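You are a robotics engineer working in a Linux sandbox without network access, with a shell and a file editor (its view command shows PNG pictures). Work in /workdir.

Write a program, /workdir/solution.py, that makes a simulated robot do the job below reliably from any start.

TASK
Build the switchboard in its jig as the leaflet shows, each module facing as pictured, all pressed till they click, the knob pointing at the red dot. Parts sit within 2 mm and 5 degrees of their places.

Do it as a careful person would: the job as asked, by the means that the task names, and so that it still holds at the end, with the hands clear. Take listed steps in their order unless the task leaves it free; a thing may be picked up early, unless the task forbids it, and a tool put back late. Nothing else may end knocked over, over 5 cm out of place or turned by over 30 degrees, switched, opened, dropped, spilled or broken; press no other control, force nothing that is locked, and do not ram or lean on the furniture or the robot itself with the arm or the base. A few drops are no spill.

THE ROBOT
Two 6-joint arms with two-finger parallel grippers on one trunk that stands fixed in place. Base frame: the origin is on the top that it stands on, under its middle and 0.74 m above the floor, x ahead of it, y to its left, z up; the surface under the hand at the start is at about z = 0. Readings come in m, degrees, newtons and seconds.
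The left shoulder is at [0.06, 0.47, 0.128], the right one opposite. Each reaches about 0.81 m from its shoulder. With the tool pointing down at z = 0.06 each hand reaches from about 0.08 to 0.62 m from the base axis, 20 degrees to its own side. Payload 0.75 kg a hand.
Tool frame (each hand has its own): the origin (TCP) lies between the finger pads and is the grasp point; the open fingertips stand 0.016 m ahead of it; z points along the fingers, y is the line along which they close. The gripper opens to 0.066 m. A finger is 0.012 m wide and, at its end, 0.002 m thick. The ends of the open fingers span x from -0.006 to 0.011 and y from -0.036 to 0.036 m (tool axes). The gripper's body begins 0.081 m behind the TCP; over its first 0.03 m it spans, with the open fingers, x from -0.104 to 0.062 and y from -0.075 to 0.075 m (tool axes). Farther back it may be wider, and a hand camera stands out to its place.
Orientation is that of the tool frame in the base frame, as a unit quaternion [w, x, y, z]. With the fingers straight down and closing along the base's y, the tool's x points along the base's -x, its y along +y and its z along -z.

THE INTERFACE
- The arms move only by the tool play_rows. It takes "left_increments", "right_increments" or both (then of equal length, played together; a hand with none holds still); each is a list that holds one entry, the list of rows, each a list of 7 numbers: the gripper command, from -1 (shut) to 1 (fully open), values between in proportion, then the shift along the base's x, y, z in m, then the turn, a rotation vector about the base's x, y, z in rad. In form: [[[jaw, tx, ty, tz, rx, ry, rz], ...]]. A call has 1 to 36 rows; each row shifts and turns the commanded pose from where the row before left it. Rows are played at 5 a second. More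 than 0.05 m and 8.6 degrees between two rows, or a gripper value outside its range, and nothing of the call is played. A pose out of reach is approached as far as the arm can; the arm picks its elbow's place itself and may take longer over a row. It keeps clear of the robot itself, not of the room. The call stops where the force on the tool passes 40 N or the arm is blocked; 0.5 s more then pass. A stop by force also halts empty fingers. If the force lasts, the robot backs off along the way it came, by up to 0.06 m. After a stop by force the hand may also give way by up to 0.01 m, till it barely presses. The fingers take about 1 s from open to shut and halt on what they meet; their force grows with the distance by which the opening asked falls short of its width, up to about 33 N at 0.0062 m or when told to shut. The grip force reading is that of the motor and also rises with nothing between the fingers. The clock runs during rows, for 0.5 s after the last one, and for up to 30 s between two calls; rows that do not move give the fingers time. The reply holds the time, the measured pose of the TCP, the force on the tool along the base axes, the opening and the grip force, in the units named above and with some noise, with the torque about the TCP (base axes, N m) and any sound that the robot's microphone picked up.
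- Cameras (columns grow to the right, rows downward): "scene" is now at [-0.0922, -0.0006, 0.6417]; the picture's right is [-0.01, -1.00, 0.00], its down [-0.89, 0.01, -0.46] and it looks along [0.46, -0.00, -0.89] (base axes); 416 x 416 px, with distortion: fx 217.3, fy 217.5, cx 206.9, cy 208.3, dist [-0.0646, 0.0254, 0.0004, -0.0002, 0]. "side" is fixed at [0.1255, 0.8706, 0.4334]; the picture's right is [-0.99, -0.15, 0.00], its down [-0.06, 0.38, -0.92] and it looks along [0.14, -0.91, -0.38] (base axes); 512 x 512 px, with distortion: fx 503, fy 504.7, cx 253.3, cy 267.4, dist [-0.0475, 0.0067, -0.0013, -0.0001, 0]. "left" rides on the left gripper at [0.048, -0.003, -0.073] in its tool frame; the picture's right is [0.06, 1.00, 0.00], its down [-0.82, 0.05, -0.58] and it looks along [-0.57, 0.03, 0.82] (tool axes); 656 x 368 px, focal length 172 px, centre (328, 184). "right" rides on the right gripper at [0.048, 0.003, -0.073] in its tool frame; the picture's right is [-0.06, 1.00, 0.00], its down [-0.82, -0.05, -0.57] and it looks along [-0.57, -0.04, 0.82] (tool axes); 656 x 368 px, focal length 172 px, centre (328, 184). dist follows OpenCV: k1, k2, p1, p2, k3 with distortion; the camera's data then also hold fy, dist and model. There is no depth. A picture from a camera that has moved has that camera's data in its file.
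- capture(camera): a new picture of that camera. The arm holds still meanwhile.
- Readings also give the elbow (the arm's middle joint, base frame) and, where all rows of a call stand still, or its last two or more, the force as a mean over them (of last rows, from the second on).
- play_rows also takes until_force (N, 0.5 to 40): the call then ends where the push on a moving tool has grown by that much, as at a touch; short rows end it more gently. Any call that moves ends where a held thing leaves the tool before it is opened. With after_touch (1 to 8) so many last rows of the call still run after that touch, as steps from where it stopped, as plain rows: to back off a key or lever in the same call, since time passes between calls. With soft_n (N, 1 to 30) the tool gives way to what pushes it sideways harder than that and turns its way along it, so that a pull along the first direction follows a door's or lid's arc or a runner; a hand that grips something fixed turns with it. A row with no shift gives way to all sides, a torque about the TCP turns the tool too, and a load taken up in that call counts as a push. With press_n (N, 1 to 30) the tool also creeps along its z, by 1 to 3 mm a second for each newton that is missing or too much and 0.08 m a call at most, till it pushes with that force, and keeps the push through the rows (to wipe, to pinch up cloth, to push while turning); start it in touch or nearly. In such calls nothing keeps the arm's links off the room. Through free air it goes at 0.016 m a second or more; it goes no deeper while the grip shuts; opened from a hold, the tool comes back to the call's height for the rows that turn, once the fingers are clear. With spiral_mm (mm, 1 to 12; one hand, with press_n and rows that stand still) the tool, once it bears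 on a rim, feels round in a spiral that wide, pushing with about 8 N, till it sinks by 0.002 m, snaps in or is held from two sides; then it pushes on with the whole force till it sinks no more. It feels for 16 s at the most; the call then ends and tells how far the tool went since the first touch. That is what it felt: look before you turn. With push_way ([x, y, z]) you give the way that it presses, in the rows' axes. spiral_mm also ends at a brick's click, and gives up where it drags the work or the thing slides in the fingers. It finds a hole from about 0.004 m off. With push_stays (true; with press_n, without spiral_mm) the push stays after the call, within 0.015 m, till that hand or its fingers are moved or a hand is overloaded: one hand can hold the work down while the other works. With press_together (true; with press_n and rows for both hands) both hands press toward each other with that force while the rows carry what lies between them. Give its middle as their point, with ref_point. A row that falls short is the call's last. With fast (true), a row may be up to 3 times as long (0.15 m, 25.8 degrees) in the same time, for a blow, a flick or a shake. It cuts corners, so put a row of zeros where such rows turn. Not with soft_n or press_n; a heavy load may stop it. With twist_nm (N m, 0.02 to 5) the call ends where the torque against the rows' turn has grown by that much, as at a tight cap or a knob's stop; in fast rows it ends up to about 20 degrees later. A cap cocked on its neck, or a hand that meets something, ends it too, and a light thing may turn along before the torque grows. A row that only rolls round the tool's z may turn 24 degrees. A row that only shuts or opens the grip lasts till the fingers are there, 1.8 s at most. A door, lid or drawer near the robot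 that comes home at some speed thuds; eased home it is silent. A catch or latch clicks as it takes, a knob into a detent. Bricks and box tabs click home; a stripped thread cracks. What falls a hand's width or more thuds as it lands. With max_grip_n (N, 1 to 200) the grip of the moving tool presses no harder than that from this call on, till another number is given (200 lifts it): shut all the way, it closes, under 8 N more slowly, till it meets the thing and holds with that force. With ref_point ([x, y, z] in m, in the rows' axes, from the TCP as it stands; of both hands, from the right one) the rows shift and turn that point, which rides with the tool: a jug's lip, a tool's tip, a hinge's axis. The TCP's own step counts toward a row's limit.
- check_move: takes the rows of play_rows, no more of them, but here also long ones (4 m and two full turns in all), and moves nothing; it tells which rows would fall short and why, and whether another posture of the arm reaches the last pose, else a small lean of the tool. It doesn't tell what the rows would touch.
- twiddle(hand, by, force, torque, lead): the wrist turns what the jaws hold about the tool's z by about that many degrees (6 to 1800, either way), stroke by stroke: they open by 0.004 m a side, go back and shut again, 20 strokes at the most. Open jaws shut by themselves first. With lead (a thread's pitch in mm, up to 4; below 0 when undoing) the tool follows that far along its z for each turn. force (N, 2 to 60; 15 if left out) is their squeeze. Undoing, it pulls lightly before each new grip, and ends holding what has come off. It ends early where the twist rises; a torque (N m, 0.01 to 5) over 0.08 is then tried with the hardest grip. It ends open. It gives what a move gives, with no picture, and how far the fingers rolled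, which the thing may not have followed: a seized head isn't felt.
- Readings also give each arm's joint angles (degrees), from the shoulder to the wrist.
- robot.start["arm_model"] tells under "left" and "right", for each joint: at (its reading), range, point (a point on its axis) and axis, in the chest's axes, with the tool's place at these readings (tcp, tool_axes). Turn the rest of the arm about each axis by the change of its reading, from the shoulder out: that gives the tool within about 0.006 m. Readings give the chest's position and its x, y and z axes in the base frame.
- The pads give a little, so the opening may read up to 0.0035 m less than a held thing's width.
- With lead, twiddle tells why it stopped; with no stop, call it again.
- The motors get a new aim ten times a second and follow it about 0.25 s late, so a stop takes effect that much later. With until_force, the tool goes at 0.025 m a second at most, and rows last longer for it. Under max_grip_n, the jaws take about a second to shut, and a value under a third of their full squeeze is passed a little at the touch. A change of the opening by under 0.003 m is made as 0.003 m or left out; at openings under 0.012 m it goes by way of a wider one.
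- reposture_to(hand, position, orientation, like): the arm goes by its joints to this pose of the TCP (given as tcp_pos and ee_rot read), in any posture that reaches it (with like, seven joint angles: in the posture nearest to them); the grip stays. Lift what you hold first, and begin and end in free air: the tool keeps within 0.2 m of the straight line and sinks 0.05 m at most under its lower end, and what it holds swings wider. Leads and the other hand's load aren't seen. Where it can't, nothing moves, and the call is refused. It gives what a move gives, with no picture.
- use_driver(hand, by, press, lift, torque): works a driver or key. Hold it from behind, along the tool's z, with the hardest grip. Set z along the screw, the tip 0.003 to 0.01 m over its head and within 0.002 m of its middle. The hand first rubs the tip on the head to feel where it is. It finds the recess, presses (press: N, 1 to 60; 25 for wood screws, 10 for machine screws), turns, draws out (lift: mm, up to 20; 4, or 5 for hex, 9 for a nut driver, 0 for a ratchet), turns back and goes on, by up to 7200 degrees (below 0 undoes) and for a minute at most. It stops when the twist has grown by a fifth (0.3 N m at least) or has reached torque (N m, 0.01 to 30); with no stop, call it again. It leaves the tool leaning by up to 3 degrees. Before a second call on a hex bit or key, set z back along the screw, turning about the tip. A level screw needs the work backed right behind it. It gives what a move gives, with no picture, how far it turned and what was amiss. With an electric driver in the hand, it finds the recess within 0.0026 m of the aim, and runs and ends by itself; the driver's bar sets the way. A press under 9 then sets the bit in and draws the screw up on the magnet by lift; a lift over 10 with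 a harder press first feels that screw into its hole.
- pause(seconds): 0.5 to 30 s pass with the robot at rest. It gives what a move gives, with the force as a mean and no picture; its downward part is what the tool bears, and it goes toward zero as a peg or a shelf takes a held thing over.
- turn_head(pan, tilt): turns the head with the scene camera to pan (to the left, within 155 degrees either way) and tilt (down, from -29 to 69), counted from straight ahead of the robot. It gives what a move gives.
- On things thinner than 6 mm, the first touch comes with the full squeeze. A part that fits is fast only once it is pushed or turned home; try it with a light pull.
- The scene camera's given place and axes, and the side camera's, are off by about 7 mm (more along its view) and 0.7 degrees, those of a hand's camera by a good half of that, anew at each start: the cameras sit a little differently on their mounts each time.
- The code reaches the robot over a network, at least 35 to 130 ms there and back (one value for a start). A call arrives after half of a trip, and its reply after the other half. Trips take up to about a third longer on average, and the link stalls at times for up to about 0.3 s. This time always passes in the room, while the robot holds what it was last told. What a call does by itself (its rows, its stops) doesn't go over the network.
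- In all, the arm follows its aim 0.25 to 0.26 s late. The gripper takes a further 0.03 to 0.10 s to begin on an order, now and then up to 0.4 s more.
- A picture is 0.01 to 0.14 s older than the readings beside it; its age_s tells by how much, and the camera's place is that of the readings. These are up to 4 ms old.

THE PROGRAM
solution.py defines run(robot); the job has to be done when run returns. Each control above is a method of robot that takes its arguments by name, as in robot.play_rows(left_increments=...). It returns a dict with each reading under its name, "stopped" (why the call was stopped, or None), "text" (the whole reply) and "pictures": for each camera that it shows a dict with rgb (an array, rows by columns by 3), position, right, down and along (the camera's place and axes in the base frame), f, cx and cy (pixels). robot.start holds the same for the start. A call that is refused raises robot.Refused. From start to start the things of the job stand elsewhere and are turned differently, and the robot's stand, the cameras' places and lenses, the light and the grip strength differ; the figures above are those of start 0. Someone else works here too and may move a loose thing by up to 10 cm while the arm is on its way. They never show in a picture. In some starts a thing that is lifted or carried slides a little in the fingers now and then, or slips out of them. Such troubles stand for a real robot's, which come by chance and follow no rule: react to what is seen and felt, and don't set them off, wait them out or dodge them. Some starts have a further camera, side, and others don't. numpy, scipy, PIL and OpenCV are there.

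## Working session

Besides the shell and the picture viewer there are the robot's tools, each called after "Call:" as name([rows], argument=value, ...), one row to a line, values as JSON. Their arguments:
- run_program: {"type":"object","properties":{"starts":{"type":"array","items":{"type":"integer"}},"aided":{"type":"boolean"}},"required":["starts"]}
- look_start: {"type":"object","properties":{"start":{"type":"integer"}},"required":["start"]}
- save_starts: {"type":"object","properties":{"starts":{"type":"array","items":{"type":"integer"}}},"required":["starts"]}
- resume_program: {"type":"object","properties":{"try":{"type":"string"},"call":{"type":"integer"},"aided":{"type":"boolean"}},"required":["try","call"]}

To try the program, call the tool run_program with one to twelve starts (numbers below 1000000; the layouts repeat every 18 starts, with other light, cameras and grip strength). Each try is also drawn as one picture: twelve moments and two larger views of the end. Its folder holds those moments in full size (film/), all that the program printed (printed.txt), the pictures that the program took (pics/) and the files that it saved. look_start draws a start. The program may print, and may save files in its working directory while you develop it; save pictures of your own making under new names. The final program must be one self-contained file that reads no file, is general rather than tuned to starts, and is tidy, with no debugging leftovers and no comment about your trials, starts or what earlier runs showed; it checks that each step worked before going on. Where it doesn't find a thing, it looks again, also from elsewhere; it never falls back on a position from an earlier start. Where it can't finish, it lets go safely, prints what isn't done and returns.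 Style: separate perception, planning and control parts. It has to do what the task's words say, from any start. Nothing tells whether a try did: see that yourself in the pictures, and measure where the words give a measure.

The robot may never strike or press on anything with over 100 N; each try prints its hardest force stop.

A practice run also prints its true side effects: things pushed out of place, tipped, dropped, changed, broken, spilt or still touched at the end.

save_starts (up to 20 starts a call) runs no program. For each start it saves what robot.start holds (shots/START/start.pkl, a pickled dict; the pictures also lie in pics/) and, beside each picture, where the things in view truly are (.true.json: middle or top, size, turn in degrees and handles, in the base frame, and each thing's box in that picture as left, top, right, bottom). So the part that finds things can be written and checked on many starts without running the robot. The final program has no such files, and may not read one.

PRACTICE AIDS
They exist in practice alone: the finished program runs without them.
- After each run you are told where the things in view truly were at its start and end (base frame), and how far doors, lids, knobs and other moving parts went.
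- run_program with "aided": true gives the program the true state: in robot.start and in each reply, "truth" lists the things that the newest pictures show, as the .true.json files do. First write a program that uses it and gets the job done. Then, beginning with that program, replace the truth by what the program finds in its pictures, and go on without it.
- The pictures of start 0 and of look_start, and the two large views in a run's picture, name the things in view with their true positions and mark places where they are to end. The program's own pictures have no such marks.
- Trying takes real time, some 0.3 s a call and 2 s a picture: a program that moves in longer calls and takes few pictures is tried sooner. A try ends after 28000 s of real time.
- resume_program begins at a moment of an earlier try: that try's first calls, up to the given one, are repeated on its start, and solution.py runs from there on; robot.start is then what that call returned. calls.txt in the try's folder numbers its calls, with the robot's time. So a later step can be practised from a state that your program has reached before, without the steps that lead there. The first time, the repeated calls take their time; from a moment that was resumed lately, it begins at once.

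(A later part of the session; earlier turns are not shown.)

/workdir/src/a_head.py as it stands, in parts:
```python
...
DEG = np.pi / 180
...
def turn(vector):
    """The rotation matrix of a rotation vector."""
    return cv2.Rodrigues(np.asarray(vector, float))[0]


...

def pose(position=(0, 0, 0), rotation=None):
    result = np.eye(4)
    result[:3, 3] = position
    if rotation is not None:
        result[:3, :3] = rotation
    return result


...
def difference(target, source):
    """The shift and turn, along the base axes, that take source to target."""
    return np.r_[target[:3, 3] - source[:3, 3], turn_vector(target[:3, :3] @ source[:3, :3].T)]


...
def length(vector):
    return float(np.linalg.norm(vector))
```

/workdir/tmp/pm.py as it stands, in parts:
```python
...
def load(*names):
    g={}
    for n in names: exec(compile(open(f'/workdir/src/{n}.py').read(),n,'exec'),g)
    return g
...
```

View /workdir/tmp/a.png

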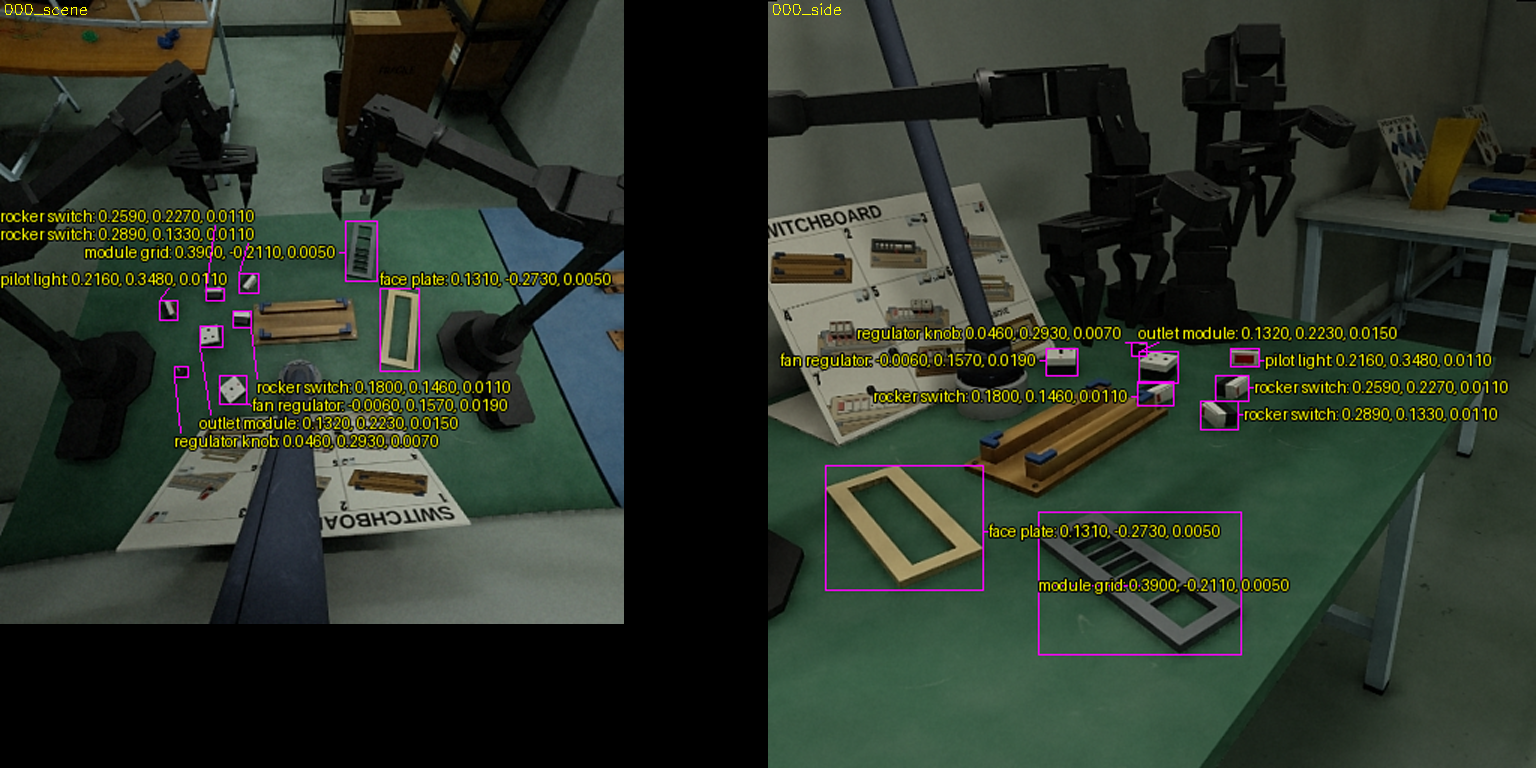

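```bash
cd /workdir; cat > src/f_chain.py <<'E'
# ======================================================================================
# Kinematics: the arms as drawn, and as the hand cameras show them to be
# ======================================================================================

def spin(axis, angles):
    """Rotation matrices about the x, y or z axis (0, 1, 2) for an array of angles."""
    angles = np.asarray(angles, float)
    i, j = (axis + 1) % 3, (axis + 2) % 3
    matrices = np.zeros(angles.shape + (3, 3))
    matrices[..., axis, axis] = 1
    matrices[..., i, i] = matrices[..., j, j] = np.cos(angles)
    matrices[..., j, i], matrices[..., i, j] = np.sin(angles), -np.sin(angles)
    return matrices


class Chain:
    """One arm. Its joints: heading, shoulder, elbow, forearm roll, wrist pitch and wrist roll."""

    def __init__(self, start, side):
        model = start["arm_model"][side]
        points = np.array(model["point"] + [model["tcp"]]) + start["chest position"]
        self.shoulder = points[1]
        self.upper, self.fore, self.hand = (length(points[j] - points[i]) for i, j in ((1, 3), (3, 5), (5, 7)))

    def links(self, joints):
        """The upper arm and the forearm as vectors, and the tool's rotation, for arrays of joints."""
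        q = np.moveaxis(joints, -1, 0)
        upper = spin(2, q[0]) @ spin(1, q[1])
        fore = upper @ spin(1, q[2])
        tool = fore @ spin(0, q[3]) @ spin(1, q[4]) @ spin(0, q[5]) @ spin(1, np.pi / 2)
        return self.upper * upper[..., 0], self.fore * fore[..., 0], tool

    def forward(self, joints):
        upper, fore, tool = self.links(joints)
        return pose(self.shoulder + upper + fore + self.hand * tool[..., 2], tool)

    def solve(self, frames):
        """The joints for tool poses, elbow up; a pose out of reach gives a straight elbow."""
        wrist = frames[..., :3, 3] - self.hand * frames[..., :3, 2] - self.shoulder
        heading = np.arctan2(wrist[..., 1], wrist[..., 0])
        out, up = np.hypot(wrist[..., 0], wrist[..., 1]), wrist[..., 2]
        cosine = (out ** 2 + up ** 2 - self.upper ** 2 - self.fore ** 2) / (2 * self.upper * self.fore)
        elbow = np.arccos(np.clip(cosine, -1, 1))
        shoulder = -np.arctan2(up, out) - np.arctan2(self.fore * np.sin(elbow), self.upper + self.fore * np.cos(elbow))
        rest = spin(1, -shoulder - elbow) @ spin(2, -heading) @ frames[..., :3, :3] @ spin(1, -np.pi / 2)
        return np.stack([heading, shoulder, elbow, np.arctan2(rest[..., 1, 0], -rest[..., 2, 0]),
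                         np.arccos(np.clip(rest[..., 0, 0], -1, 1)),
                         np.arctan2(rest[..., 0, 1], rest[..., 0, 2])], axis=-1)

    def loads(self, joints):
        """The torque of the arm's weight about each joint, as a share of the most it can be."""
        q = np.moveaxis(joints, -1, 0)
        slope = q[1] + q[2]
        hand = np.cos(slope) * np.cos(q[4]) - np.sin(slope) * np.sin(q[4]) * np.cos(q[3])
        elbow = 0.85 * np.cos(slope) + 0.15 * hand
        pitch = np.cos(slope) * np.cos(q[4]) * np.cos(q[3]) - np.sin(slope) * np.sin(q[4])
        roll = -np.cos(slope) * np.sin(q[4]) * np.sin(q[3])
        return np.stack([0 * slope, 0.58 * np.cos(q[1]) + 0.42 * elbow, elbow, roll, pitch, 0 * slope], axis=-1)
E
python3 - <<'E'
import re
s=open('/workdir/src/a_head.py').read()
s=s.replace('''def pose(position=(0, 0, 0), rotation=None):
    result = np.eye(4)
    result[:3, 3] = position
    if rotation is not None:
        result[:3, :3] = rotation
    return result
''','''def pose(position=(0, 0, 0), rotation=np.eye(3)):
    """A pose, or an array of poses from arrays of positions and rotations."""
    position = np.asarray(position, float)
    result = np.zeros(np.broadcast_shapes(position.shape[:-1], rotation.shape[:-2]) + (4, 4))
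    result[..., :3, :3], result[..., :3, 3], result[..., 3, 3] = rotation, position, 1
    return result
''')
open('/workdir/src/a_head.py','w').write(s)
E
cat > build.py <<'E'
import sys,glob
# build.py [extra files...]  -> solution.py
names=sorted(glob.glob('/workdir/src/*.py'))+sys.argv[1:]
open('/workdir/solution.py','w').write('\n\n'.join(open(n).read() for n in names))
E
cat > tmp/rec.py <<'E'
import pickle, time
class Recorder:
    def __init__(s, robot):
        s.robot = robot; s.start = robot.start; s.Refused = robot.Refused
        s.log = [('start', {}, s.pack(robot.start), 0)]; s.t0 = time.time()
    def pack(s, r):
        r = dict(r)
        if r.get('pictures'):
            r['pictures'] = {k: {**p, 'rgb': cv2.imencode('.png', np.asarray(p['rgb']))[1].tobytes()} for k, p in r['pictures'].items()}
        return r
    def note(s, *a): s.log.append(('note', {}, a, time.time() - s.t0))
    def __getattr__(s, name):
        def call(**kw):
            try:
                r = getattr(s.robot, name)(**kw)
            except s.Refused as e:
                s.log.append((name, kw, str(e), time.time() - s.t0)); raise
            s.log.append((name, kw, s.pack(r), time.time() - s.t0)); return r
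        return call
    def save(s): pickle.dump(s.log, open('log.pkl', 'wb'))
E
cat > tmp/e1.py <<'E'
def read_pose(r, side):
    w,x,y,z = r[side+'_ee_rot']; return pose(r[side+'_tcp_pos'], Rotation.from_quat([x,y,z,w]).as_matrix())
DOWN=np.diag([-1.,1,-1])
def run(robot):
    R=Recorder(robot)
    ch={s:Chain(R.start,s) for s in ('left','right')}
    cmd={s:read_pose(R.start,s) for s in ch}
    def goq(qs,tag,hold=5):
        q0={s:ch[s].solve(cmd[s]) for s in qs}
        n=int(max(np.ceil(np.abs(qs[s]-q0[s]).max()/(2.5*DEG)) for s in qs))+0; n=max(n,1)
        rows={}
        for s in qs:
            P=ch[s].forward(np.linspace(q0[s],qs[s],n+1))
            rows[s]=[[1.0,*map(float,difference(b,a))] for a,b in zip(P[:-1],P[1:])]+[[1.0,0,0,0,0,0,0]]*hold
            cmd[s]=P[-1]
        for i in range(0,n+hold,36):
            r=R.play_rows(**{s+'_increments':[rows[s][i:i+36]] for s in qs})
        R.note(tag,{s:(qs[s].copy(),ch[s].solve(read_pose(r,s))) for s in qs},r['stopped'])
    try:
        for k,(r,z,lean,yaw,hd) in enumerate([(.25,.10,(0,0),0,-10),(.40,.10,(0,0),90,-20),(.52,.09,(0,0),-60,-42),(.40,.14,(50,0),0,-20),(.45,.14,(0,-45),0,-20),(.3,.14,(0,30),0,-20),(.40,.10,(0,0),0,-20)]):
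            q={}
            for s,sg in (('left',1),('right',-1)):
                H=spin(2,sg*hd*DEG)
                T=pose(ch[s].shoulder*[1,1,0]+H@[r,0,z],H@turn(np.array([sg*lean[0],lean[1],0])*DEG)@spin(2,sg*yaw*DEG)@DOWN)
                q[s]=ch[s].solve(T)
            goq(q,('at',k))
            u={s:np.array([1 if s=='left' else -1,1,1,1,-1,1.])*DEG for s in q}
            def step(a,tag,hold=5):
                for s in q: q[s]=q[s]+a*u[s]
                goq(q,(tag,k,a),hold)
            for a in (-4,4,-4): step(a,'big')
            if k==2:
                step(4,'big')
                for a in (.03,.03,.03,.03,.06,.06,.06,.12,.12,.25,0,0): step(a,'small')
                for a in [-.2]*16: step(a,'rev')
                for a in (3,.1,.1,.1,0,0): step(a,'quick',1)
    finally: R.save()
E
python3 build.py tmp/rec.py tmp/e1.py; python3 - <<'E'
import pickle,numpy as np
g={}; exec(open('/workdir/solution.py').read(),g); globals().update(g)
for s in range(18):
    st=pickle.load(open(f'/workdir/shots/{s}/start.pkl','rb'))
    for side in ('left','right'):
        c=Chain(st,side); T=read_pose(st,side); q=c.solve(T)
        if s in(0,5,14): print(s,c.shoulder,round(c.upper,4),round(c.fore,4),round(c.hand,4),np.degrees(q).round(1),st[side+'_joint angles'],np.abs(c.forward(q)-T).max())
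E
```

```text
0 [0.0599 0.47   0.1282] 0.3059 0.3 0.1998 [-51.8 -62.2  57.5   0.   95.3 -51.8] [51.8, 16.7, 0.0, 68.6, 0.0, 95.5, 51.7] 2.8651736473823963e-16
0 [ 0.0599 -0.47    0.1282] 0.3059 0.3 0.1997 [ 51.  -66.7  64.2  -0.   93.3  50.9] [51.0, 12.1, 0.0, 75.3, 0.0, 93.4, 50.9] 1.1102230246251565e-16
5 [0.06   0.47   0.1282] 0.3059 0.3 0.1997 [-50.4 -70.2  68.7   0.   92.  -50.3] [50.4, 8.6, 0.0, 79.9, 0.0, 92.2, 50.3] 3.3306690738754696e-16
5 [ 0.06   -0.47    0.1282] 0.3059 0.3 0.1997 [ 52.4 -57.4  43.2   0.  105.   52.3] [52.4, 21.3, 0.0, 54.4, 0.0, 105.0, 52.3] 2.38524477946811e-16
14 [0.0602 0.47   0.128 ] 0.3058 0.3 0.1997 [-51.6 -61.8  48.5  -0.  104.  -51.5] [51.5, 17.1, 0.0, 59.6, 0.0, 104.2, 51.4] 2.220446049250313e-16
14 [ 0.0602 -0.47    0.128 ] 0.3059 0.3 0.1997 [ 50.8 -67.4  65.    0.2  93.1  50.9] [50.8, 11.5, 0.0, 76.0, 0.1, 93.3, 50.8] 2.3201926491189795e-16
```

Call:
run_program(starts=[0,3])

```text
start 0: the program ran to its end; ended at 165 s after 68 calls; force stops 0; side effects: none; picture: runs/008_start0/film.png
truly, at the start (base frame, m): module grid middle [0.228, 0.243, 0.005], turned 94.0 degrees; pilot light middle [0.222, -0.102, 0.011], turned -67.0 degrees; rocker switch middle [0.31, -0.195, 0.011], turned -166.0 degrees; rocker switch middle [0.371, -0.369, 0.011], turned -105.0 degrees; rocker switch middle [0.471, -0.175, 0.011], turned -147.0 degrees; fan regulator middle [0.13, -0.191, 0.019], turned 57.0 degrees; outlet module middle [0.192, -0.292, 0.015], turned 153.0 degrees; regulator knob middle [0.404, -0.283, 0.007], turned -153.0 degrees; face plate middle [0.48, 0.301, 0.005], turned -120.0 degrees; switchboard leaflet middle [0.633, -0.078, 0.133], turned -95.0 degrees
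truly, at the end (base frame, m): module grid middle [0.228, 0.243, 0.005], turned 94.0 degrees; pilot light middle [0.222, -0.102, 0.011], turned -67.0 degrees; rocker switch middle [0.31, -0.195, 0.011], turned -166.0 degrees; rocker switch middle [0.371, -0.369, 0.011], turned -105.0 degrees; rocker switch middle [0.471, -0.175, 0.011], turned -147.0 degrees; fan regulator middle [0.13, -0.191, 0.019], turned 57.0 degrees; outlet module middle [0.192, -0.292, 0.015], turned 153.0 degrees; regulator knob middle [0.404, -0.283, 0.007], turned -153.0 degrees; face plate middle [0.48, 0.301, 0.005], turned -120.0 degrees; switchboard leaflet middle [0.633, -0.078, 0.133], turned -95.0 degrees

start 3: the program ran to its end; ended at 163 s after 69 calls; force stops 0; side effects: none; picture: runs/008_start3/film.png
truly, at the start (base frame, m): module grid middle [0.2, 0.296, 0.005], turned -65.0 degrees; pilot light middle [0.122, -0.296, 0.011], turned 2.0 degrees; rocker switch middle [0.366, -0.257, 0.011], turned -89.0 degrees; rocker switch middle [0.217, -0.415, 0.011], turned 94.0 degrees; rocker switch middle [0.211, -0.216, 0.011], turned -56.0 degrees; fan regulator middle [0.392, -0.529, 0.019], turned -63.0 degrees; outlet module middle [0.44, -0.306, 0.015], turned -18.0 degrees; regulator knob middle [0.43, -0.187, 0.007], turned 59.0 degrees; face plate middle [0.55, 0.262, 0.005], turned 4.0 degrees; switchboard leaflet middle [0.623, -0.145, 0.133], turned -95.0 degrees
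truly, at the end (base frame, m): module grid middle [0.2, 0.296, 0.005], turned -65.0 degrees; pilot light middle [0.122, -0.296, 0.011], turned 2.0 degrees; rocker switch middle [0.366, -0.257, 0.011], turned -89.0 degrees; rocker switch middle [0.217, -0.415, 0.011], turned 94.0 degrees; rocker switch middle [0.211, -0.216, 0.011], turned -56.0 degrees; fan regulator middle [0.392, -0.529, 0.019], turned -63.0 degrees; outlet module middle [0.44, -0.306, 0.015], turned -18.0 degrees; regulator knob middle [0.43, -0.187, 0.007], turned 59.0 degrees; face plate middle [0.55, 0.262, 0.005], turned 4.0 degrees; switchboard leaflet middle [0.623, -0.145, 0.133], turned -95.0 degrees
```

```bash
cd /workdir; python3 - <<'E'
import pickle,numpy as np
np.set_printoptions(precision=2,suppress=True,linewidth=200,sign=' ')
for run,side in (('008_start0','left'),('008_start3','right')):
    L=pickle.load(open(f'runs/{run}/log.pkl','rb')); print(run,side,'real',L[-1][3])
    prev=None
    for n,kw,r,t in L:
        if n!='note': continue
        tag,d,st=r; c,a=d[side]
        if tag[0] in('at',): print('q',np.degrees(c).round(0))
        if run=='008_start0' or tag[0] in('at','big'): print('  ',tag,'lag',np.degrees(c-a),'moved',np.degrees(a-prev) if prev is not None and tag[0] not in('at','big') else '',st or '')
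        prev=a
E
```

```text
008_start0 left real 226.57213807106018
q [-10. -93. 120.   0.  64.  -0.]
   ('at', 0) lag [-0.82 -0.05  0.64  0.82 -1.34 -1.38] moved  
   ('big', 0, -4) lag [-0.96 -0.36  0.06  0.66 -1.02 -1.52] moved  
   ('big', 0, 4) lag [-0.74  1.44  0.42  1.1  -1.34 -1.07] moved  
   ('big', 0, -4) lag [-1.07 -0.33 -0.05  0.52 -0.84 -1.13] moved  
q [-20. -67.  88.  -0.  69. -90.]
   ('at', 1) lag [ 0.21  1.21 -0.66 -0.61 -0.16  0.32] moved  
   ('big', 1, -4) lag [ 0.51 -0.72 -1.03 -1.26  0.2   0.84] moved  
   ('big', 1, 4) lag [ 0.79  1.54 -0.57 -0.74 -0.36  1.1 ] moved  
   ('big', 1, -4) lag [ 0.39 -1.   -0.2  -1.02 -0.64  0.69] moved  
q [-42. -43.  52.   0.  81.  60.]
   ('at', 2) lag [-0.48 -0.15  0.64  1.06 -1.82 -0.48] moved  
   ('big', 2, -4) lag [-1.71 -2.62  0.79  0.4  -2.1  -1.63] moved  
   ('big', 2, 4) lag [-0.28 -0.25  1.66  1.16 -2.18 -0.51] moved  
   ('big', 2, -4) lag [-1.53 -2.45  0.84  0.3  -2.18 -1.43] moved  
   ('big', 2, 4) lag [-0.19  0.41  0.29  1.05 -1.45 -0.42] moved  
   ('small', 2, 0.03) lag [-0.2   0.35  0.34  1.06 -1.53 -0.43] moved [ 0.04  0.09 -0.02  0.02  0.04  0.04] 
   ('small', 2, 0.03) lag [-0.28  0.36  0.25  1.07 -1.53 -0.6 ] moved [ 0.11  0.02  0.12  0.02 -0.02  0.2 ] 
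   ('small', 2, 0.03) lag [-0.26  0.39  0.19  1.1  -1.47 -0.58] moved [ 0.01  0.    0.09 -0.   -0.09  0.01] 
   ('small', 2, 0.03) lag [-0.23  0.32  0.3   1.13 -1.48 -0.47] moved [ 0.01  0.1  -0.08 -0.   -0.02 -0.08] 
   ('small', 2, 0.06) lag [-0.23  0.01  0.46  0.98 -1.82 -0.52] moved [ 0.05  0.37 -0.1   0.21  0.28  0.11] 
   ('small', 2, 0.06) lag [-0.2   0.04  0.5   1.04 -1.83 -0.5 ] moved [ 0.04  0.04  0.01  0.   -0.05  0.04] 
   ('small', 2, 0.06) lag [-0.26 -0.11  0.77  1.08 -2.   -0.39] moved [ 0.12  0.21 -0.2   0.02  0.11 -0.05] 
   ('small', 2, 0.12) lag [-0.3   0.01  0.8   1.23 -1.81 -0.43] moved [ 0.16  0.    0.09 -0.04 -0.32  0.17] 
   ('small', 2, 0.12) lag [-0.23 -0.13  0.9   0.97 -1.81 -0.39] moved [ 0.06  0.26  0.02  0.38 -0.12  0.07] 
   ('small', 2, 0.25) lag [-0.2   0.07  0.94  1.19 -1.92 -0.12] moved [ 0.21  0.05  0.2   0.02 -0.14 -0.02] 
   ('small', 2, 0) lag [-0.25  0.13  0.68  1.19 -1.72 -0.17] moved [ 0.05 -0.06  0.26  0.   -0.2   0.05] 
   ('small', 2, 0) lag [-0.3   0.03  0.76  1.29 -1.83 -0.23] moved [ 0.05  0.1  -0.07 -0.09  0.11  0.07] 
   ('rev', 2, -0.2) lag [-0.51 -0.2   0.63  1.09 -1.67 -0.45] moved [ 0.01  0.03 -0.07  0.    0.04  0.01] 
   ('rev', 2, -0.2) lag [-0.42 -0.44  1.02  1.12 -2.06 -0.55] moved [-0.29  0.04 -0.59 -0.23  0.59 -0.1 ] 
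   ('rev', 2, -0.2) lag [-0.47 -0.77  1.09  0.88 -2.23 -0.74] moved [-0.15  0.12 -0.27  0.04  0.37 -0.  ] 
   ('rev', 2, -0.2) lag [-0.39 -0.95  0.88  0.94 -1.96 -0.54] moved [-0.28 -0.02  0.01 -0.26 -0.07 -0.4 ] 
   ('rev', 2, -0.2) lag [-0.44 -1.11  0.75  1.07 -2.03 -0.8 ] moved [-0.15 -0.04 -0.06 -0.32  0.27  0.06] 
   ('rev', 2, -0.2) lag [-0.42 -1.34  0.84  0.87 -2.09 -0.77] moved [-0.22  0.03 -0.3  -0.01  0.27 -0.22] 
   ('rev', 2, -0.2) lag [-0.45 -1.41  0.69  0.93 -1.98 -0.83] moved [-0.18 -0.13 -0.04 -0.25  0.09 -0.15] 
   ('rev', 2, -0.2) lag [-0.48 -1.6   0.55  0.86 -1.77 -1.03] moved [-0.17 -0.02 -0.07 -0.13 -0.01  0.01] 
   ('rev', 2, -0.2) lag [-0.52 -1.8   0.72  0.9  -1.95 -0.68] moved [-0.16  0.   -0.36 -0.24  0.39 -0.55] 
   ('rev', 2, -0.2) lag [-0.36 -1.98  0.84  0.7  -2.19 -0.44] moved [-0.35 -0.01 -0.32  0.    0.44 -0.44] 
   ('rev', 2, -0.2) lag [-0.44 -2.09  0.58  0.76 -1.83 -0.56] moved [-0.12 -0.1   0.06 -0.27 -0.16 -0.09] 
   ('rev', 2, -0.2) lag [-0.54 -2.22  0.37  0.81 -1.6  -0.68] moved [-0.11 -0.07  0.01 -0.25 -0.03 -0.08] 
   ('rev', 2, -0.2) lag [-0.6  -2.29  0.52  0.98 -1.7  -0.92] moved [-0.14 -0.13 -0.35 -0.37  0.29  0.05] 
   ('rev', 2, -0.2) lag [-0.48 -2.57  1.28  0.79 -2.36 -0.6 ] moved [-0.32  0.08 -0.96 -0.01  0.87 -0.52] 
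   ('rev', 2, -0.2) lag [-0.51 -2.63  1.01  0.85 -2.03 -0.82] moved [-0.17 -0.14  0.07 -0.26 -0.14  0.02] 
   ('rev', 2, -0.2) lag [-0.56 -2.79  1.4   0.88 -2.48 -0.86] moved [-0.15 -0.04 -0.59 -0.23  0.65 -0.16] 
   ('quick', 2, 3) lag [-0.34 -0.11  1.5   1.24 -2.42 -0.45] moved [ 2.77  0.32  2.9   2.64 -3.06  2.58] 
   ('quick', 2, 0.1) lag [-0.31 -0.06  1.41  1.34 -2.29 -0.42] moved [ 0.07  0.05  0.19  0.   -0.23  0.07] 
   ('quick', 2, 0.1) lag [-0.28  0.    1.19  1.17 -2.21 -0.35] moved [ 0.07  0.04  0.32  0.27 -0.17  0.03] 
   ('quick', 2, 0.1) lag [-0.28  0.03  1.09  1.01 -2.11 -0.63] moved [ 0.1   0.07  0.2   0.26 -0.2   0.39] 
   ('quick', 2, 0) lag [-0.3   0.03  1.03  1.01 -2.05 -0.66] moved [ 0.02 -0.    0.06  0.   -0.06  0.02] 
   ('quick', 2, 0) lag [-0.3   0.06  0.94  1.01 -2.   -0.66] moved [ 0.   -0.03  0.08  0.   -0.06  0.  ] 
q [-41. -60.  84.  46.  89. -32.]
   ('at', 3) lag [-0.16 -0.61 -0.09  0.82  0.22 -1.69] moved  
   ('big', 3, -4) lag [-0.35 -0.96 -0.49  0.2   0.39 -1.53] moved  
   ('big', 3, 4) lag [-0.26  1.31  0.11  0.75  0.04 -1.27] moved  
   ('big', 3, -4) lag [-0.31 -1.1  -0.09  0.31  0.45 -1.7 ] moved  
q [-20. -81. 111.   0.  15.  -0.]
   ('at', 4) lag [-0.72 -0.59  0.12  5.81 -1.17 -6.23] moved  
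   ('big', 4, -4) lag [-0.71 -0.7  -0.44  3.59 -0.81 -4.02] moved  
   ('big', 4, 4) lag [-0.05  1.2   0.03  3.12 -0.96 -3.16] moved  
   ('big', 4, -4) lag [-0.82 -0.8  -0.52  4.67 -0.59 -5.16] moved  
q [-20. -68.  87.  -0. 101.  -0.]
   ('at', 5) lag [-0.49  1.13 -0.34  0.88 -0.39 -0.33] moved  
   ('big', 5, -4) lag [-0.77 -1.2   0.21  0.5  -0.72 -0.56] moved  
   ('big', 5, 4) lag [-0.4   1.24  0.16  0.73 -0.9  -0.46] moved  
   ('big', 5, -4) lag [-0.72 -0.49 -0.69  0.58 -0.28 -0.53] moved  
q [-20. -67.  88.   0.  69.   0.]
   ('at', 6) lag [-0.44  1.03  0.4   1.1  -1.38 -0.85] moved  
   ('big', 6, -4) lag [-0.58 -0.89 -0.65  0.77 -0.43 -0.91] moved  
   ('big', 6, 4) lag [-0.43  1.1   0.17  1.08 -1.1  -0.95] moved  
   ('big', 6, -4) lag [-0.44 -0.98 -0.39  0.79 -0.71 -0.99] moved  
008_start3 right real 232.79160618782043
q [ 10. -93. 120.  -0.  64.  -0.]
   ('at', 0) lag [ 0.28 -0.13  0.37 -0.57 -0.89  0.63] moved  
   ('big', 0, -4) lag [ 0.69 -0.31 -0.43 -0.95 -0.37  0.85] moved  
   ('big', 0, 4) lag [ 0.41  1.53 -0.05 -0.94 -0.61  0.91] moved  
   ('big', 0, -4) lag [ 0.57 -0.32 -0.3  -1.09 -0.7   0.8 ] moved  
q [ 20. -67.  88.   0.  69.  90.]
   ('at', 1) lag [-0.11  0.77 -0.63  0.68 -0.26 -0.25] moved  
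   ('big', 1, -4) lag [-0.22 -1.16 -0.71  0.51 -0.13 -0.72] moved  
   ('big', 1, 4) lag [-0.44  0.71  0.35  0.98 -0.57 -0.42] moved  
   ('big', 1, -4) lag [-0.11 -1.16 -0.79  0.47 -0.18 -0.35] moved  
q [ 42. -43.  52.  -0.  81. -60.]
   ('at', 2) lag [ 0.51 -0.21  0.44 -0.99 -1.32  0.42] moved  
   ('big', 2, -4) lag [ 1.44 -2.53  0.85 -0.46 -1.93  0.74] moved  
   ('big', 2, 4) lag [ 0.29  0.15  0.7  -0.93 -1.58  0.75] moved  
   ('big', 2, -4) lag [ 1.35 -2.52  0.63 -0.59 -1.62  1.05] moved  
   ('big', 2, 4) lag [ 0.29 -0.52  1.39 -0.95 -1.49  0.6 ] moved  
q [ 41. -60.  84. -46.  89.  32.]
   ('at', 3) lag [ 0.03 -0.88 -0.01 -0.52  0.52  1.28] moved  
   ('big', 3, -4) lag [ 0.19 -1.2  -0.67 -0.55  0.55  0.81] moved  
   ('big', 3, 4) lag [-0.29  1.18  0.08 -0.25  0.04  1.1 ] moved  
   ('big', 3, -4) lag [ 0.18 -1.33 -0.43 -0.63  0.58  0.7 ] moved  
q [ 20. -81. 111.  -0.  15.   0.]
   ('at', 4) lag [ 0.15 -1.06  0.3  -2.6  -0.89  2.95] moved  
   ('big', 4, -4) lag [ 0.58 -1.26 -0.41 -3.38 -0.36  3.07] moved  
   ('big', 4, 4) lag [ 0.55  0.8   0.49 -4.49 -0.81  4.97] moved  
   ('big', 4, -4) lag [ 0.93 -1.34 -0.3  -3.82 -0.4   4.04] moved  
q [ 20. -68.  87.  -0. 101.  -0.]
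   ('at', 5) lag [ 0.22  0.9  -0.31 -0.53 -0.36  0.27] moved  
   ('big', 5, -4) lag [ 0.2  -0.98 -0.26 -0.81 -0.37 -0.3 ] moved  
   ('big', 5, 4) lag [ 0.07  1.27  0.23 -0.42 -0.47  0.32] moved  
   ('big', 5, -4) lag [ 0.34 -0.9  -0.26 -0.83 -0.51  0.07] moved  
q [ 20. -67.  88.  -0.  69.  -0.]
   ('at', 6) lag [ 0.02  0.8   0.19 -0.52 -0.44  0.49] moved  
   ('big', 6, -4) lag [ 0.48 -1.47 -0.45 -1.01 -0.24  0.27] moved  
   ('big', 6, 4) lag [ 0.24  0.88  0.17 -0.79 -0.58  0.91] moved  
   ('big', 6, -4) lag [ 0.41 -1.01 -0.96 -0.96  0.04  0.18] moved  
```

```bash
cd /workdir; tail -3 runs/005_start0/calls.txt | cut -c1-200; python3 - <<'E'
import pickle,numpy as np
g={}; exec(open('/workdir/solution.py').read(),g); globals().update(g)
np.set_printoptions(precision=1,suppress=True,linewidth=200,sign=' ')
for run,side in (('008_start0','left'),):
    L=pickle.load(open(f'runs/{run}/log.pkl','rb')); ch=Chain(L[0][2],side)
    print(L[0][2][side+'_tcp_pos'],L[0][2][side+'_ee_rot'])
    prev=None;last=None;t0=0;c0=0
    for n,kw,r,t in L:
        if n=='play_rows': last=r; dt=t-t0; dc=r['clock']-c0; t0=t;c0=r['clock']; nr=len(kw['left_increments'][0])
        if n!='note': continue
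        tag,d,st=r; c,a=d[side]; C,A=ch.forward(c),ch.forward(a); H=spin(2,c[0]); e=difference(C,A)
        if tag[1] in (1,2,6): print(tag,'lag r,t,z',H.T@e[:3]*1000,np.degrees(H.T@e[3:]),'mv',H.T@(A-prev)[:3,3]*1000 if prev is not None else '',last[side+'_joint angles'],nr,round(dc,1),round(dt,1))
        prev=A
    print(last['text'])
E
```

```text
112 139.0 s capture
113 142.4 s play_rows
114 142.5 s capture
[0.3319, 0.1244, 0.2234] [-0.003, 0.0, 1.0, 0.004]
('at', 1) lag r,t,z [ 3.6 -0.5 -5.2] [-0.6  0.4  0.1] mv [140.8 -16.4 -30.6] [20.2, 10.8, 0.0, 100.0, -0.6, 68.8, 90.3] 7 2.1 3.4
('big', 1, -4) lag r,t,z [ 4.2 -0.6 10.7] [-1.2 -1.6 -0. ] mv [  7.  -40.9  32.7] [24.5, 8.7, 0.0, 96.4, 2.9, 72.4, 94.7] 7 2.0 2.6
('big', 1, 4) lag r,t,z [ 3.7  3.  -7.9] [-0.7  0.6 -0. ] mv [ -4.3  37.7 -30. ] [20.8, 10.4, 0.0, 99.9, -0.7, 69.0, 91.1] 7 2.0 2.4
('big', 1, -4) lag r,t,z [ 3.  -0.6  8.4] [-0.9 -1.9 -0. ] mv [  8.1 -37.3  32.3] [24.4, 9.0, 0.0, 95.6, 2.9, 73.2, 94.7] 7 2.0 3.2
('at', 2) lag r,t,z [ 3.7 -0.6 -2. ] [ 1.1 -1.3 -0.1] mv [ 128.5 -112.   -48.2] [41.5, 35.9, 0.0, 62.6, 1.1, 82.8, -60.5] 31 6.8 9.8
('big', 2, -4) lag r,t,z [  3.8 -14.1  19.8] [ 0.4 -3.8  0.1] mv [  3.7 -36.4  36. ] [44.3, 34.4, 0.0, 58.3, 4.3, 87.2, -57.6] 7 2.0 3.5
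('big', 2, 4) lag r,t,z [ 0.7  1.5 -6.4] [ 1.2 -0.8  0.1] mv [  1.8  34.5 -31.6] [41.8, 36.0, 0.0, 61.7, 1.1, 83.0, -60.5] 7 2.1 2.5
('big', 2, -4) lag r,t,z [  3.9 -12.8  18. ] [ 0.3 -3.7  0. ] mv [  0.5 -35.8  33.4] [44.5, 34.2, 0.0, 58.5, 4.2, 87.2, -57.4] 7 2.0 2.6
('big', 2, 4) lag r,t,z [ 3.6  1.9 -5.3] [ 1.  -0.7  0.1] mv [ -0.8  35.3 -34.5] [41.8, 35.4, 0.0, 62.9, 1.0, 82.5, -60.5] 7 2.0 3.3
('small', 2, 0.03) lag r,t,z [ 3.6  1.9 -5. ] [ 1.1 -0.8  0.1] mv [-0.1  0.4 -0.7] [41.8, 35.4, 0.0, 62.9, 1.0, 82.5, -60.5] 6 1.8 2.0
('small', 2, 0.03) lag r,t,z [ 4.   1.2 -4.7] [ 1.1 -0.9  0.2] mv [-0.4  1.1 -0.8] [41.7, 35.5, 0.0, 63.0, 1.0, 82.5, -60.7] 6 1.8 2.3
('small', 2, 0.03) lag r,t,z [ 4.   1.5 -4.6] [ 1.1 -0.9  0.2] mv [-0.1  0.1 -0.5] [41.7, 35.5, 0.0, 63.0, 1.0, 82.5, -60.7] 6 1.9 2.7
('small', 2, 0.03) lag r,t,z [ 3.6  1.8 -4.5] [ 1.1 -0.9  0.1] mv [ 0.4  0.1 -0.5] [41.7, 35.6, 0.0, 63.1, 1.0, 82.5, -60.7] 6 1.8 2.1
('small', 2, 0.06) lag r,t,z [ 4.3  1.4 -2.6] [ 1.  -1.3  0.1] mv [-0.8  1.2 -2.8] [41.6, 36.0, 0.0, 62.9, 0.7, 82.7, -60.7] 6 1.8 2.2
('small', 2, 0.06) lag r,t,z [ 4.2  1.7 -3. ] [ 1.  -1.3  0.1] mv [ 0.1  0.3 -0.4] [41.6, 36.0, 0.0, 62.9, 0.7, 82.7, -60.7] 6 1.8 2.8
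('small', 2, 0.06) lag r,t,z [ 3.7  1.4 -3.1] [ 1.1 -1.3 -0. ] mv [ 0.3  1.1 -0.8] [41.5, 36.1, 0.0, 62.8, 0.7, 82.7, -60.7] 6 1.8 2.2
('small', 2, 0.12) lag r,t,z [ 2.8  1.6 -4.3] [ 1.2 -1.  -0.1] mv [ 0.7  1.3 -0.5] [41.3, 36.2, 0.0, 62.9, 0.7, 82.4, -60.9] 6 1.8 2.4
('small', 2, 0.12) lag r,t,z [ 2.5  1.2 -3.5] [ 1. -1. -0.] mv [ 0.1  1.8 -2.5] [41.2, 36.4, 0.0, 62.9, 0.4, 82.3, -61.0] 6 1.8 2.8
('small', 2, 0.25) lag r,t,z [ 2.5  2.3 -5.5] [ 1.2 -0.9 -0.3] mv [-0.4  2.  -1.5] [41.0, 36.5, 0.0, 63.1, 0.4, 82.1, -61.0] 6 1.9 2.4
('small', 2, 0) lag r,t,z [ 2.9  1.9 -4.7] [ 1.2 -0.9 -0.3] mv [-0.4  0.5 -0.8] [41.0, 36.5, 0.0, 63.2, 0.4, 82.1, -61.0] 6 1.8 2.3
('small', 2, 0) lag r,t,z [ 3.   1.7 -4.2] [ 1.3 -1.  -0.3] mv [-0.1  0.2 -0.5] [40.9, 36.5, 0.0, 63.2, 0.4, 82.0, -61.0] 6 1.8 2.8
('rev', 2, -0.2) lag r,t,z [ 3.2 -0.9 -1.5] [ 1.1 -1.2 -0.3] mv [ 0.1  0.1  0.1] [41.0, 36.6, 0.0, 63.2, 0.4, 82.1, -61.1] 6 1.8 2.4
('rev', 2, -0.2) lag r,t,z [ 3.1  0.1 -1.3] [ 1.1 -1.5 -0.1] mv [ 0.5 -3.4  2.7] [41.2, 36.6, 0.0, 62.6, 0.6, 82.7, -60.9] 6 1.8 2.4
('rev', 2, -0.2) lag r,t,z [ 3.6 -1.2  1.2] [ 0.9 -1.9  0.1] mv [-0.2 -1.3  0.3] [41.4, 36.6, 0.0, 62.5, 0.6, 82.9, -60.9] 6 1.8 2.9
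('rev', 2, -0.2) lag r,t,z [ 3.7 -0.3  3.9] [ 0.9 -2.   0. ] mv [ 0.2 -3.4  0.1] [41.6, 36.6, 0.0, 62.4, 1.0, 82.9, -60.7] 6 1.8 2.3
('rev', 2, -0.2) lag r,t,z [ 4.6 -0.3  6.1] [ 1.1 -2.4  0.2] mv [-0.6 -2.4  0.7] [41.8, 36.6, 0.0, 62.3, 1.3, 83.2, -60.6] 6 1.9 2.2
('rev', 2, -0.2) lag r,t,z [ 4.5 -0.8  7.7] [ 0.9 -2.6  0.3] mv [ 0.3 -2.   1.3] [42.0, 36.6, 0.0, 62.1, 1.3, 83.5, -60.4] 6 1.8 2.9
('rev', 2, -0.2) lag r,t,z [ 4.8 -0.8  9.1] [ 0.9 -2.7  0.3] mv [-0.  -2.5  1.4] [42.1, 36.6, 0.0, 61.9, 1.6, 83.6, -60.3] 6 1.8 2.4
('rev', 2, -0.2) lag r,t,z [ 4.7 -1.3 11.5] [ 0.9 -2.8  0.5] mv [ 0.3 -2.   0.5] [42.4, 36.6, 0.0, 61.8, 1.6, 83.6, -60.2] 6 1.8 2.4
('rev', 2, -0.2) lag r,t,z [ 4.7 -1.5 12.4] [ 0.9 -3.   0.1] mv [ 0.2 -2.3  1.9] [42.5, 36.5, 0.0, 61.5, 1.8, 84.0, -59.6] 6 1.8 2.7
('rev', 2, -0.2) lag r,t,z [ 5.1 -0.8 13.5] [ 0.7 -3.3  0.1] mv [-0.2 -3.2  1.8] [42.9, 36.5, 0.0, 61.3, 1.9, 84.4, -59.3] 6 1.8 2.4
('rev', 2, -0.2) lag r,t,z [ 4.9 -1.4 15.8] [ 0.8 -3.3  0.1] mv [ 0.4 -2.   0.6] [43.0, 36.5, 0.0, 61.2, 2.1, 84.3, -59.2] 6 1.9 2.4
('rev', 2, -0.2) lag r,t,z [ 5.  -2.  18.1] [ 0.8 -3.4  0.1] mv [ 0.1 -1.8  0.6] [43.1, 36.4, 0.0, 61.2, 2.4, 84.3, -59.2] 6 1.8 2.9
('rev', 2, -0.2) lag r,t,z [ 4.6 -1.9 18. ] [ 1.  -3.4  0.3] mv [ 0.5 -2.6  3. ] [43.2, 36.3, 0.0, 60.8, 2.7, 84.7, -59.1] 6 1.8 2.2
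('rev', 2, -0.2) lag r,t,z [ 3.8 -1.5 16.5] [ 0.8 -3.6  0.1] mv [ 0.9 -2.9  4.3] [43.6, 36.3, 0.0, 60.0, 2.7, 85.3, -58.7] 6 1.8 2.3
('rev', 2, -0.2) lag r,t,z [ 3.7 -1.6 18.5] [ 0.9 -3.6  0.3] mv [ 0.2 -2.4  0.9] [43.7, 36.2, 0.0, 60.0, 3.0, 85.3, -58.7] 6 1.8 2.8
('rev', 2, -0.2) lag r,t,z [ 3.7 -2.  17.9] [ 0.9 -3.8  0.3] mv [ 0.1 -2.1  3.5] [43.9, 36.1, 0.0, 59.4, 3.2, 85.9, -58.5] 6 1.8 2.2
('quick', 2, 3) lag r,t,z [ 2.   1.2 -6.8] [ 1.2 -1.  -0.1] mv [ -0.6  34.3 -18.3] [41.1, 36.5, 0.0, 62.3, 0.7, 82.9, -61.1] 3 1.3 1.8
('quick', 2, 0.1) lag r,t,z [ 1.9  1.8 -6.8] [ 1.3 -0.9 -0.1] mv [-0.   0.6 -1.4] [41.0, 36.5, 0.0, 62.5, 0.7, 82.6, -61.2] 2 1.0 1.4
('quick', 2, 0.1) lag r,t,z [ 2.5  1.5 -6.2] [ 1.2 -1.  -0.1] mv [-0.8  1.5 -2. ] [40.9, 36.5, 0.0, 62.9, 0.4, 82.4, -61.2] 2 1.0 2.0
('quick', 2, 0.1) lag r,t,z [ 2.6  1.  -5.9] [ 1.  -1.   0.2] mv [-0.2  1.8 -1.7] [40.8, 36.6, 0.0, 63.1, 0.1, 82.2, -61.5] 2 1.0 1.4
('quick', 2, 0) lag r,t,z [ 2.6  0.8 -5.6] [ 1.  -1.   0.2] mv [-0.1  0.2 -0.3] [40.8, 36.6, 0.0, 63.1, 0.1, 82.3, -61.5] 2 1.0 1.3
('quick', 2, 0) lag r,t,z [ 2.7  0.8 -5.4] [ 1.  -1.   0.2] mv [-0.1  0.  -0.2] [40.8, 36.6, 0.0, 63.1, 0.1, 82.3, -61.5] 2 1.0 1.4
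('at', 6) lag r,t,z [ 2.2  0.6 -9.2] [ 1.   0.1  0. ] mv [ 99.2  31.9 -68.1] [19.6, 11.0, 0.0, 99.0, 1.1, 70.0, -0.8] 20 4.6 6.0
('big', 6, -4) lag r,t,z [ 4.2 -1.5  9.6] [ 0.7 -1.9  0.2] mv [  5.6 -39.   29.8] [23.4, 9.0, 0.0, 96.0, 4.8, 73.2, 3.0] 7 2.0 3.5
('big', 6, 4) lag r,t,z [ 2.4  0.6 -8.5] [ 1.   0.2  0.1] mv [ -3.1  39.3 -30.5] [19.6, 10.9, 0.0, 99.2, 1.1, 69.7, -1.0] 7 2.0 2.7
('big', 6, -4) lag r,t,z [ 3.9 -0.4  8.9] [ 0.7 -2.   0.4] mv [  6.1 -40.1  31.2] [23.5, 9.0, 0.0, 95.8, 4.8, 73.4, 3.0] 7 2.0 2.6
clock: 164.5
left_tcp_pos: [0.4226, 0.2944, 0.1397]
left_ee_rot: [0.007, 0.167, 0.985, -0.043]
left_force: [0.9, 0.4, -3.4]
left_mean force: [0.59, -0.15, -3.25]
left_wrist_torque: [-0.02, -0.13, -0.01]
left_grip_width: 0.0659
left_gripper_force: 0.0
left_joint angles: [23.5, 9.0, 0.0, 95.8, 4.8, 73.4, 3.0]
left_elbow: [0.157, 0.4279, 0.4149]
right_tcp_pos: [0.4333, -0.3177, 0.139]
right_ee_rot: [0.022, -0.248, 0.968, -0.019]
right_force: [0.7, -0.4, -2.8]
right_mean force: [-0.35, -0.46, -2.91]
right_wrist_torque: [0.07, -0.05, -0.02]
right_grip_width: 0.0659
right_gripper_force: 0.1
right_joint angles: [23.5, 9.0, 0.0, 95.8, -2.8, 73.1, -4.6]
right_elbow: [0.157, -0.4279, 0.4148]
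left joints allow a turn about the tool's z of: [170.0, -170.0]
right joints allow a turn about the tool's z of: [180.0, -170.0]
chest position: [-0.0001, -0.0, 0.1282]
chest axes: [[1.0, 0.0, 0.0], [0.0, 1.0, 0.0], [0.0, 0.0, 1.0]]
head pan, tilt: [-0.5, 62.3]
```

```bash
cd /workdir; cat > tmp/t5.py <<'E'
import pickle,numpy as np,sys
g={}; exec(open('/workdir/solution.py').read(),g); globals().update(g)
np.set_printoptions(precision=2,suppress=True,linewidth=200,sign=' ')
def jac(ch,q): 
    T=ch.forward(q); return np.array([difference(ch.forward(q+1e-5*e),T)/1e-5 for e in np.eye(6)]).T
for run,side in (('008_start0','left'),('008_start0','right')):
    L=pickle.load(open(f'runs/{run}/log.pkl','rb')); ch=Chain(L[0][2],side)
    for n,kw,r,t in L:
        if n=='play_rows': last=r
        if n!='note': continue
        tag,d,st=r; c,a=d[side]
        if tag[1] in (1,2) and (side=='left' or tag[0] in('big','at')): print(tag,np.degrees(c-a),jac(ch,a).T@np.r_[last[side+'_mean force'],last[side+'_wrist_torque']],[l for l in last['text'].split('\n') if not l.startswith(('left','right','clock','chest','head'))])
E
python3 tmp/t5.py
```

```text
('at', 1) [ 0.21  1.21 -0.66 -0.61 -0.16  0.32] [ 0.14  0.33  1.71 -0.02  0.87 -0.02] []
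('big', 1, -4) [ 0.51 -0.72 -1.03 -1.26  0.2   0.84] [ 0.1   1.07  0.52  0.14 -0.31  0.  ] []
('big', 1, 4) [ 0.79  1.54 -0.57 -0.74 -0.36  1.1 ] [-0.07 -0.7  -0.54 -0.12  0.06 -0.04] []
('big', 1, -4) [ 0.39 -1.   -0.2  -1.02 -0.64  0.69] [ 0.06  1.13  0.6   0.16 -0.24  0.07] []
('at', 2) [-0.48 -0.15  0.64  1.06 -1.82 -0.48] [ 0.09  0.37  1.68  0.02  1.23 -0.04] []
('big', 2, -4) [-1.71 -2.62  0.79  0.4  -2.1  -1.63] [ 3.13  0.62  0.99  0.68  0.06  0.27] []
('big', 2, 4) [-0.28 -0.25  1.66  1.16 -2.18 -0.51] [-0.1  -1.03 -0.71 -0.1  -0.03 -0.04] []
('big', 2, -4) [-1.53 -2.45  0.84  0.3  -2.18 -1.43] [ 2.98  1.01  1.42  0.65  0.25  0.18] []
('big', 2, 4) [-0.19  0.41  0.29  1.05 -1.45 -0.42] [ 0.01 -0.92 -0.71 -0.   -0.07 -0.02] []
('small', 2, 0.03) [-0.2   0.35  0.34  1.06 -1.53 -0.43] [ 0.04 -0.92 -0.59 -0.04  0.02 -0.05] []
('small', 2, 0.03) [-0.28  0.36  0.25  1.07 -1.53 -0.6 ] [ 0.1  -0.62 -0.07  0.01  0.3  -0.01] []
('small', 2, 0.03) [-0.26  0.39  0.19  1.1  -1.47 -0.58] [ 0.02 -0.81 -0.37 -0.03  0.16 -0.  ] []
('small', 2, 0.03) [-0.23  0.32  0.3   1.13 -1.48 -0.47] [-0.07 -0.61 -0.19 -0.06  0.2  -0.03] []
('small', 2, 0.06) [-0.23  0.01  0.46  0.98 -1.82 -0.52] [-0.1   0.45  1.88 -0.07  1.36 -0.03] []
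('small', 2, 0.06) [-0.2   0.04  0.5   1.04 -1.83 -0.5 ] [-0.2   0.09  1.04 -0.08  0.86 -0.01] []
('small', 2, 0.06) [-0.26 -0.11  0.77  1.08 -2.   -0.39] [-0.23  0.26  1.38 -0.07  1.12 -0.02] []
('small', 2, 0.12) [-0.3   0.01  0.8   1.23 -1.81 -0.43] [-0.02 -0.86 -0.54 -0.06  0.04 -0.05] []
('small', 2, 0.12) [-0.23 -0.13  0.9   0.97 -1.81 -0.39] [ 0.04 -0.04  0.89 -0.02  0.73 -0.02] []
('small', 2, 0.25) [-0.2   0.07  0.94  1.19 -1.92 -0.12] [-0.02 -0.81 -0.48 -0.09  0.07 -0.05] []
('small', 2, 0) [-0.25  0.13  0.68  1.19 -1.72 -0.17] [-0.08 -0.61 -0.15 -0.08  0.26 -0.02] []
('small', 2, 0) [-0.3   0.03  0.76  1.29 -1.83 -0.23] [-0.09 -0.61 -0.15 -0.08  0.23 -0.01] []
('rev', 2, -0.2) [-0.51 -0.2   0.63  1.09 -1.67 -0.45] [ 0.08  0.29  1.24 -0.03  0.85 -0.02] []
('rev', 2, -0.2) [-0.42 -0.44  1.02  1.12 -2.06 -0.55] [-0.05  0.37  1.37  0.    1.07 -0.02] []
('rev', 2, -0.2) [-0.47 -0.77  1.09  0.88 -2.23 -0.74] [ 0.08  0.53  1.21  0.08  0.87 -0.02] []
('rev', 2, -0.2) [-0.39 -0.95  0.88  0.94 -1.96 -0.54] [ 0.14  0.34  0.62  0.1   0.28  0.02] []
('rev', 2, -0.2) [-0.44 -1.11  0.75  1.07 -2.03 -0.8 ] [ 0.02  0.28  0.38  0.06  0.23 -0.01] []
('rev', 2, -0.2) [-0.42 -1.34  0.84  0.87 -2.09 -0.77] [-0.03  0.89  1.17  0.03  0.5   0.02] []
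('rev', 2, -0.2) [-0.45 -1.41  0.69  0.93 -1.98 -0.83] [ 0.14  0.3  -0.21  0.16 -0.26  0.04] []
('rev', 2, -0.2) [-0.48 -1.6   0.55  0.86 -1.77 -1.03] [ 0.06  0.7   0.43  0.12 -0.07  0.06] []
('rev', 2, -0.2) [-0.52 -1.8   0.72  0.9  -1.95 -0.68] [-0.02  1.06  1.02  0.08  0.26  0.05] []
('rev', 2, -0.2) [-0.36 -1.98  0.84  0.7  -2.19 -0.44] [ 0.08  1.22  1.06  0.13  0.23  0.03] []
('rev', 2, -0.2) [-0.44 -2.09  0.58  0.76 -1.83 -0.56] [ 0.13  0.18 -1.05  0.06 -0.96  0.03] []
('rev', 2, -0.2) [-0.54 -2.22  0.37  0.81 -1.6  -0.68] [ 0.32  0.87 -0.26  0.14 -0.75 -0.03] []
('rev', 2, -0.2) [-0.6  -2.29  0.52  0.98 -1.7  -0.92] [ 0.1   1.44  0.71  0.1  -0.21  0.01] []
('rev', 2, -0.2) [-0.48 -2.57  1.28  0.79 -2.36 -0.6 ] [ 0.08  1.1   0.37  0.07 -0.28  0.01] []
('rev', 2, -0.2) [-0.51 -2.63  1.01  0.85 -2.03 -0.82] [ 0.11  1.2   0.38  0.08 -0.37  0.03] []
('rev', 2, -0.2) [-0.56 -2.79  1.4   0.88 -2.48 -0.86] [ 0.06  1.36  0.68  0.13 -0.17  0.02] []Traceback (most recent call last):
  File "/workdir/tmp/t5.py", line 12, in <module>
    if tag[1] in (1,2) and (side=='left' or tag[0] in('big','at')): print(tag,np.degrees(c-a),jac(ch,a).T@np.r_[last[side+'_mean force'],last[side+'_wrist_torque']],[l for l in last['text'].split('\n') if not l.startswith(('left','right','clock','chest','head'))])
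                                                                                                                ~~~~^^^^^^^^^^^^^^^^^^^^
KeyError: 'left_mean force'
```

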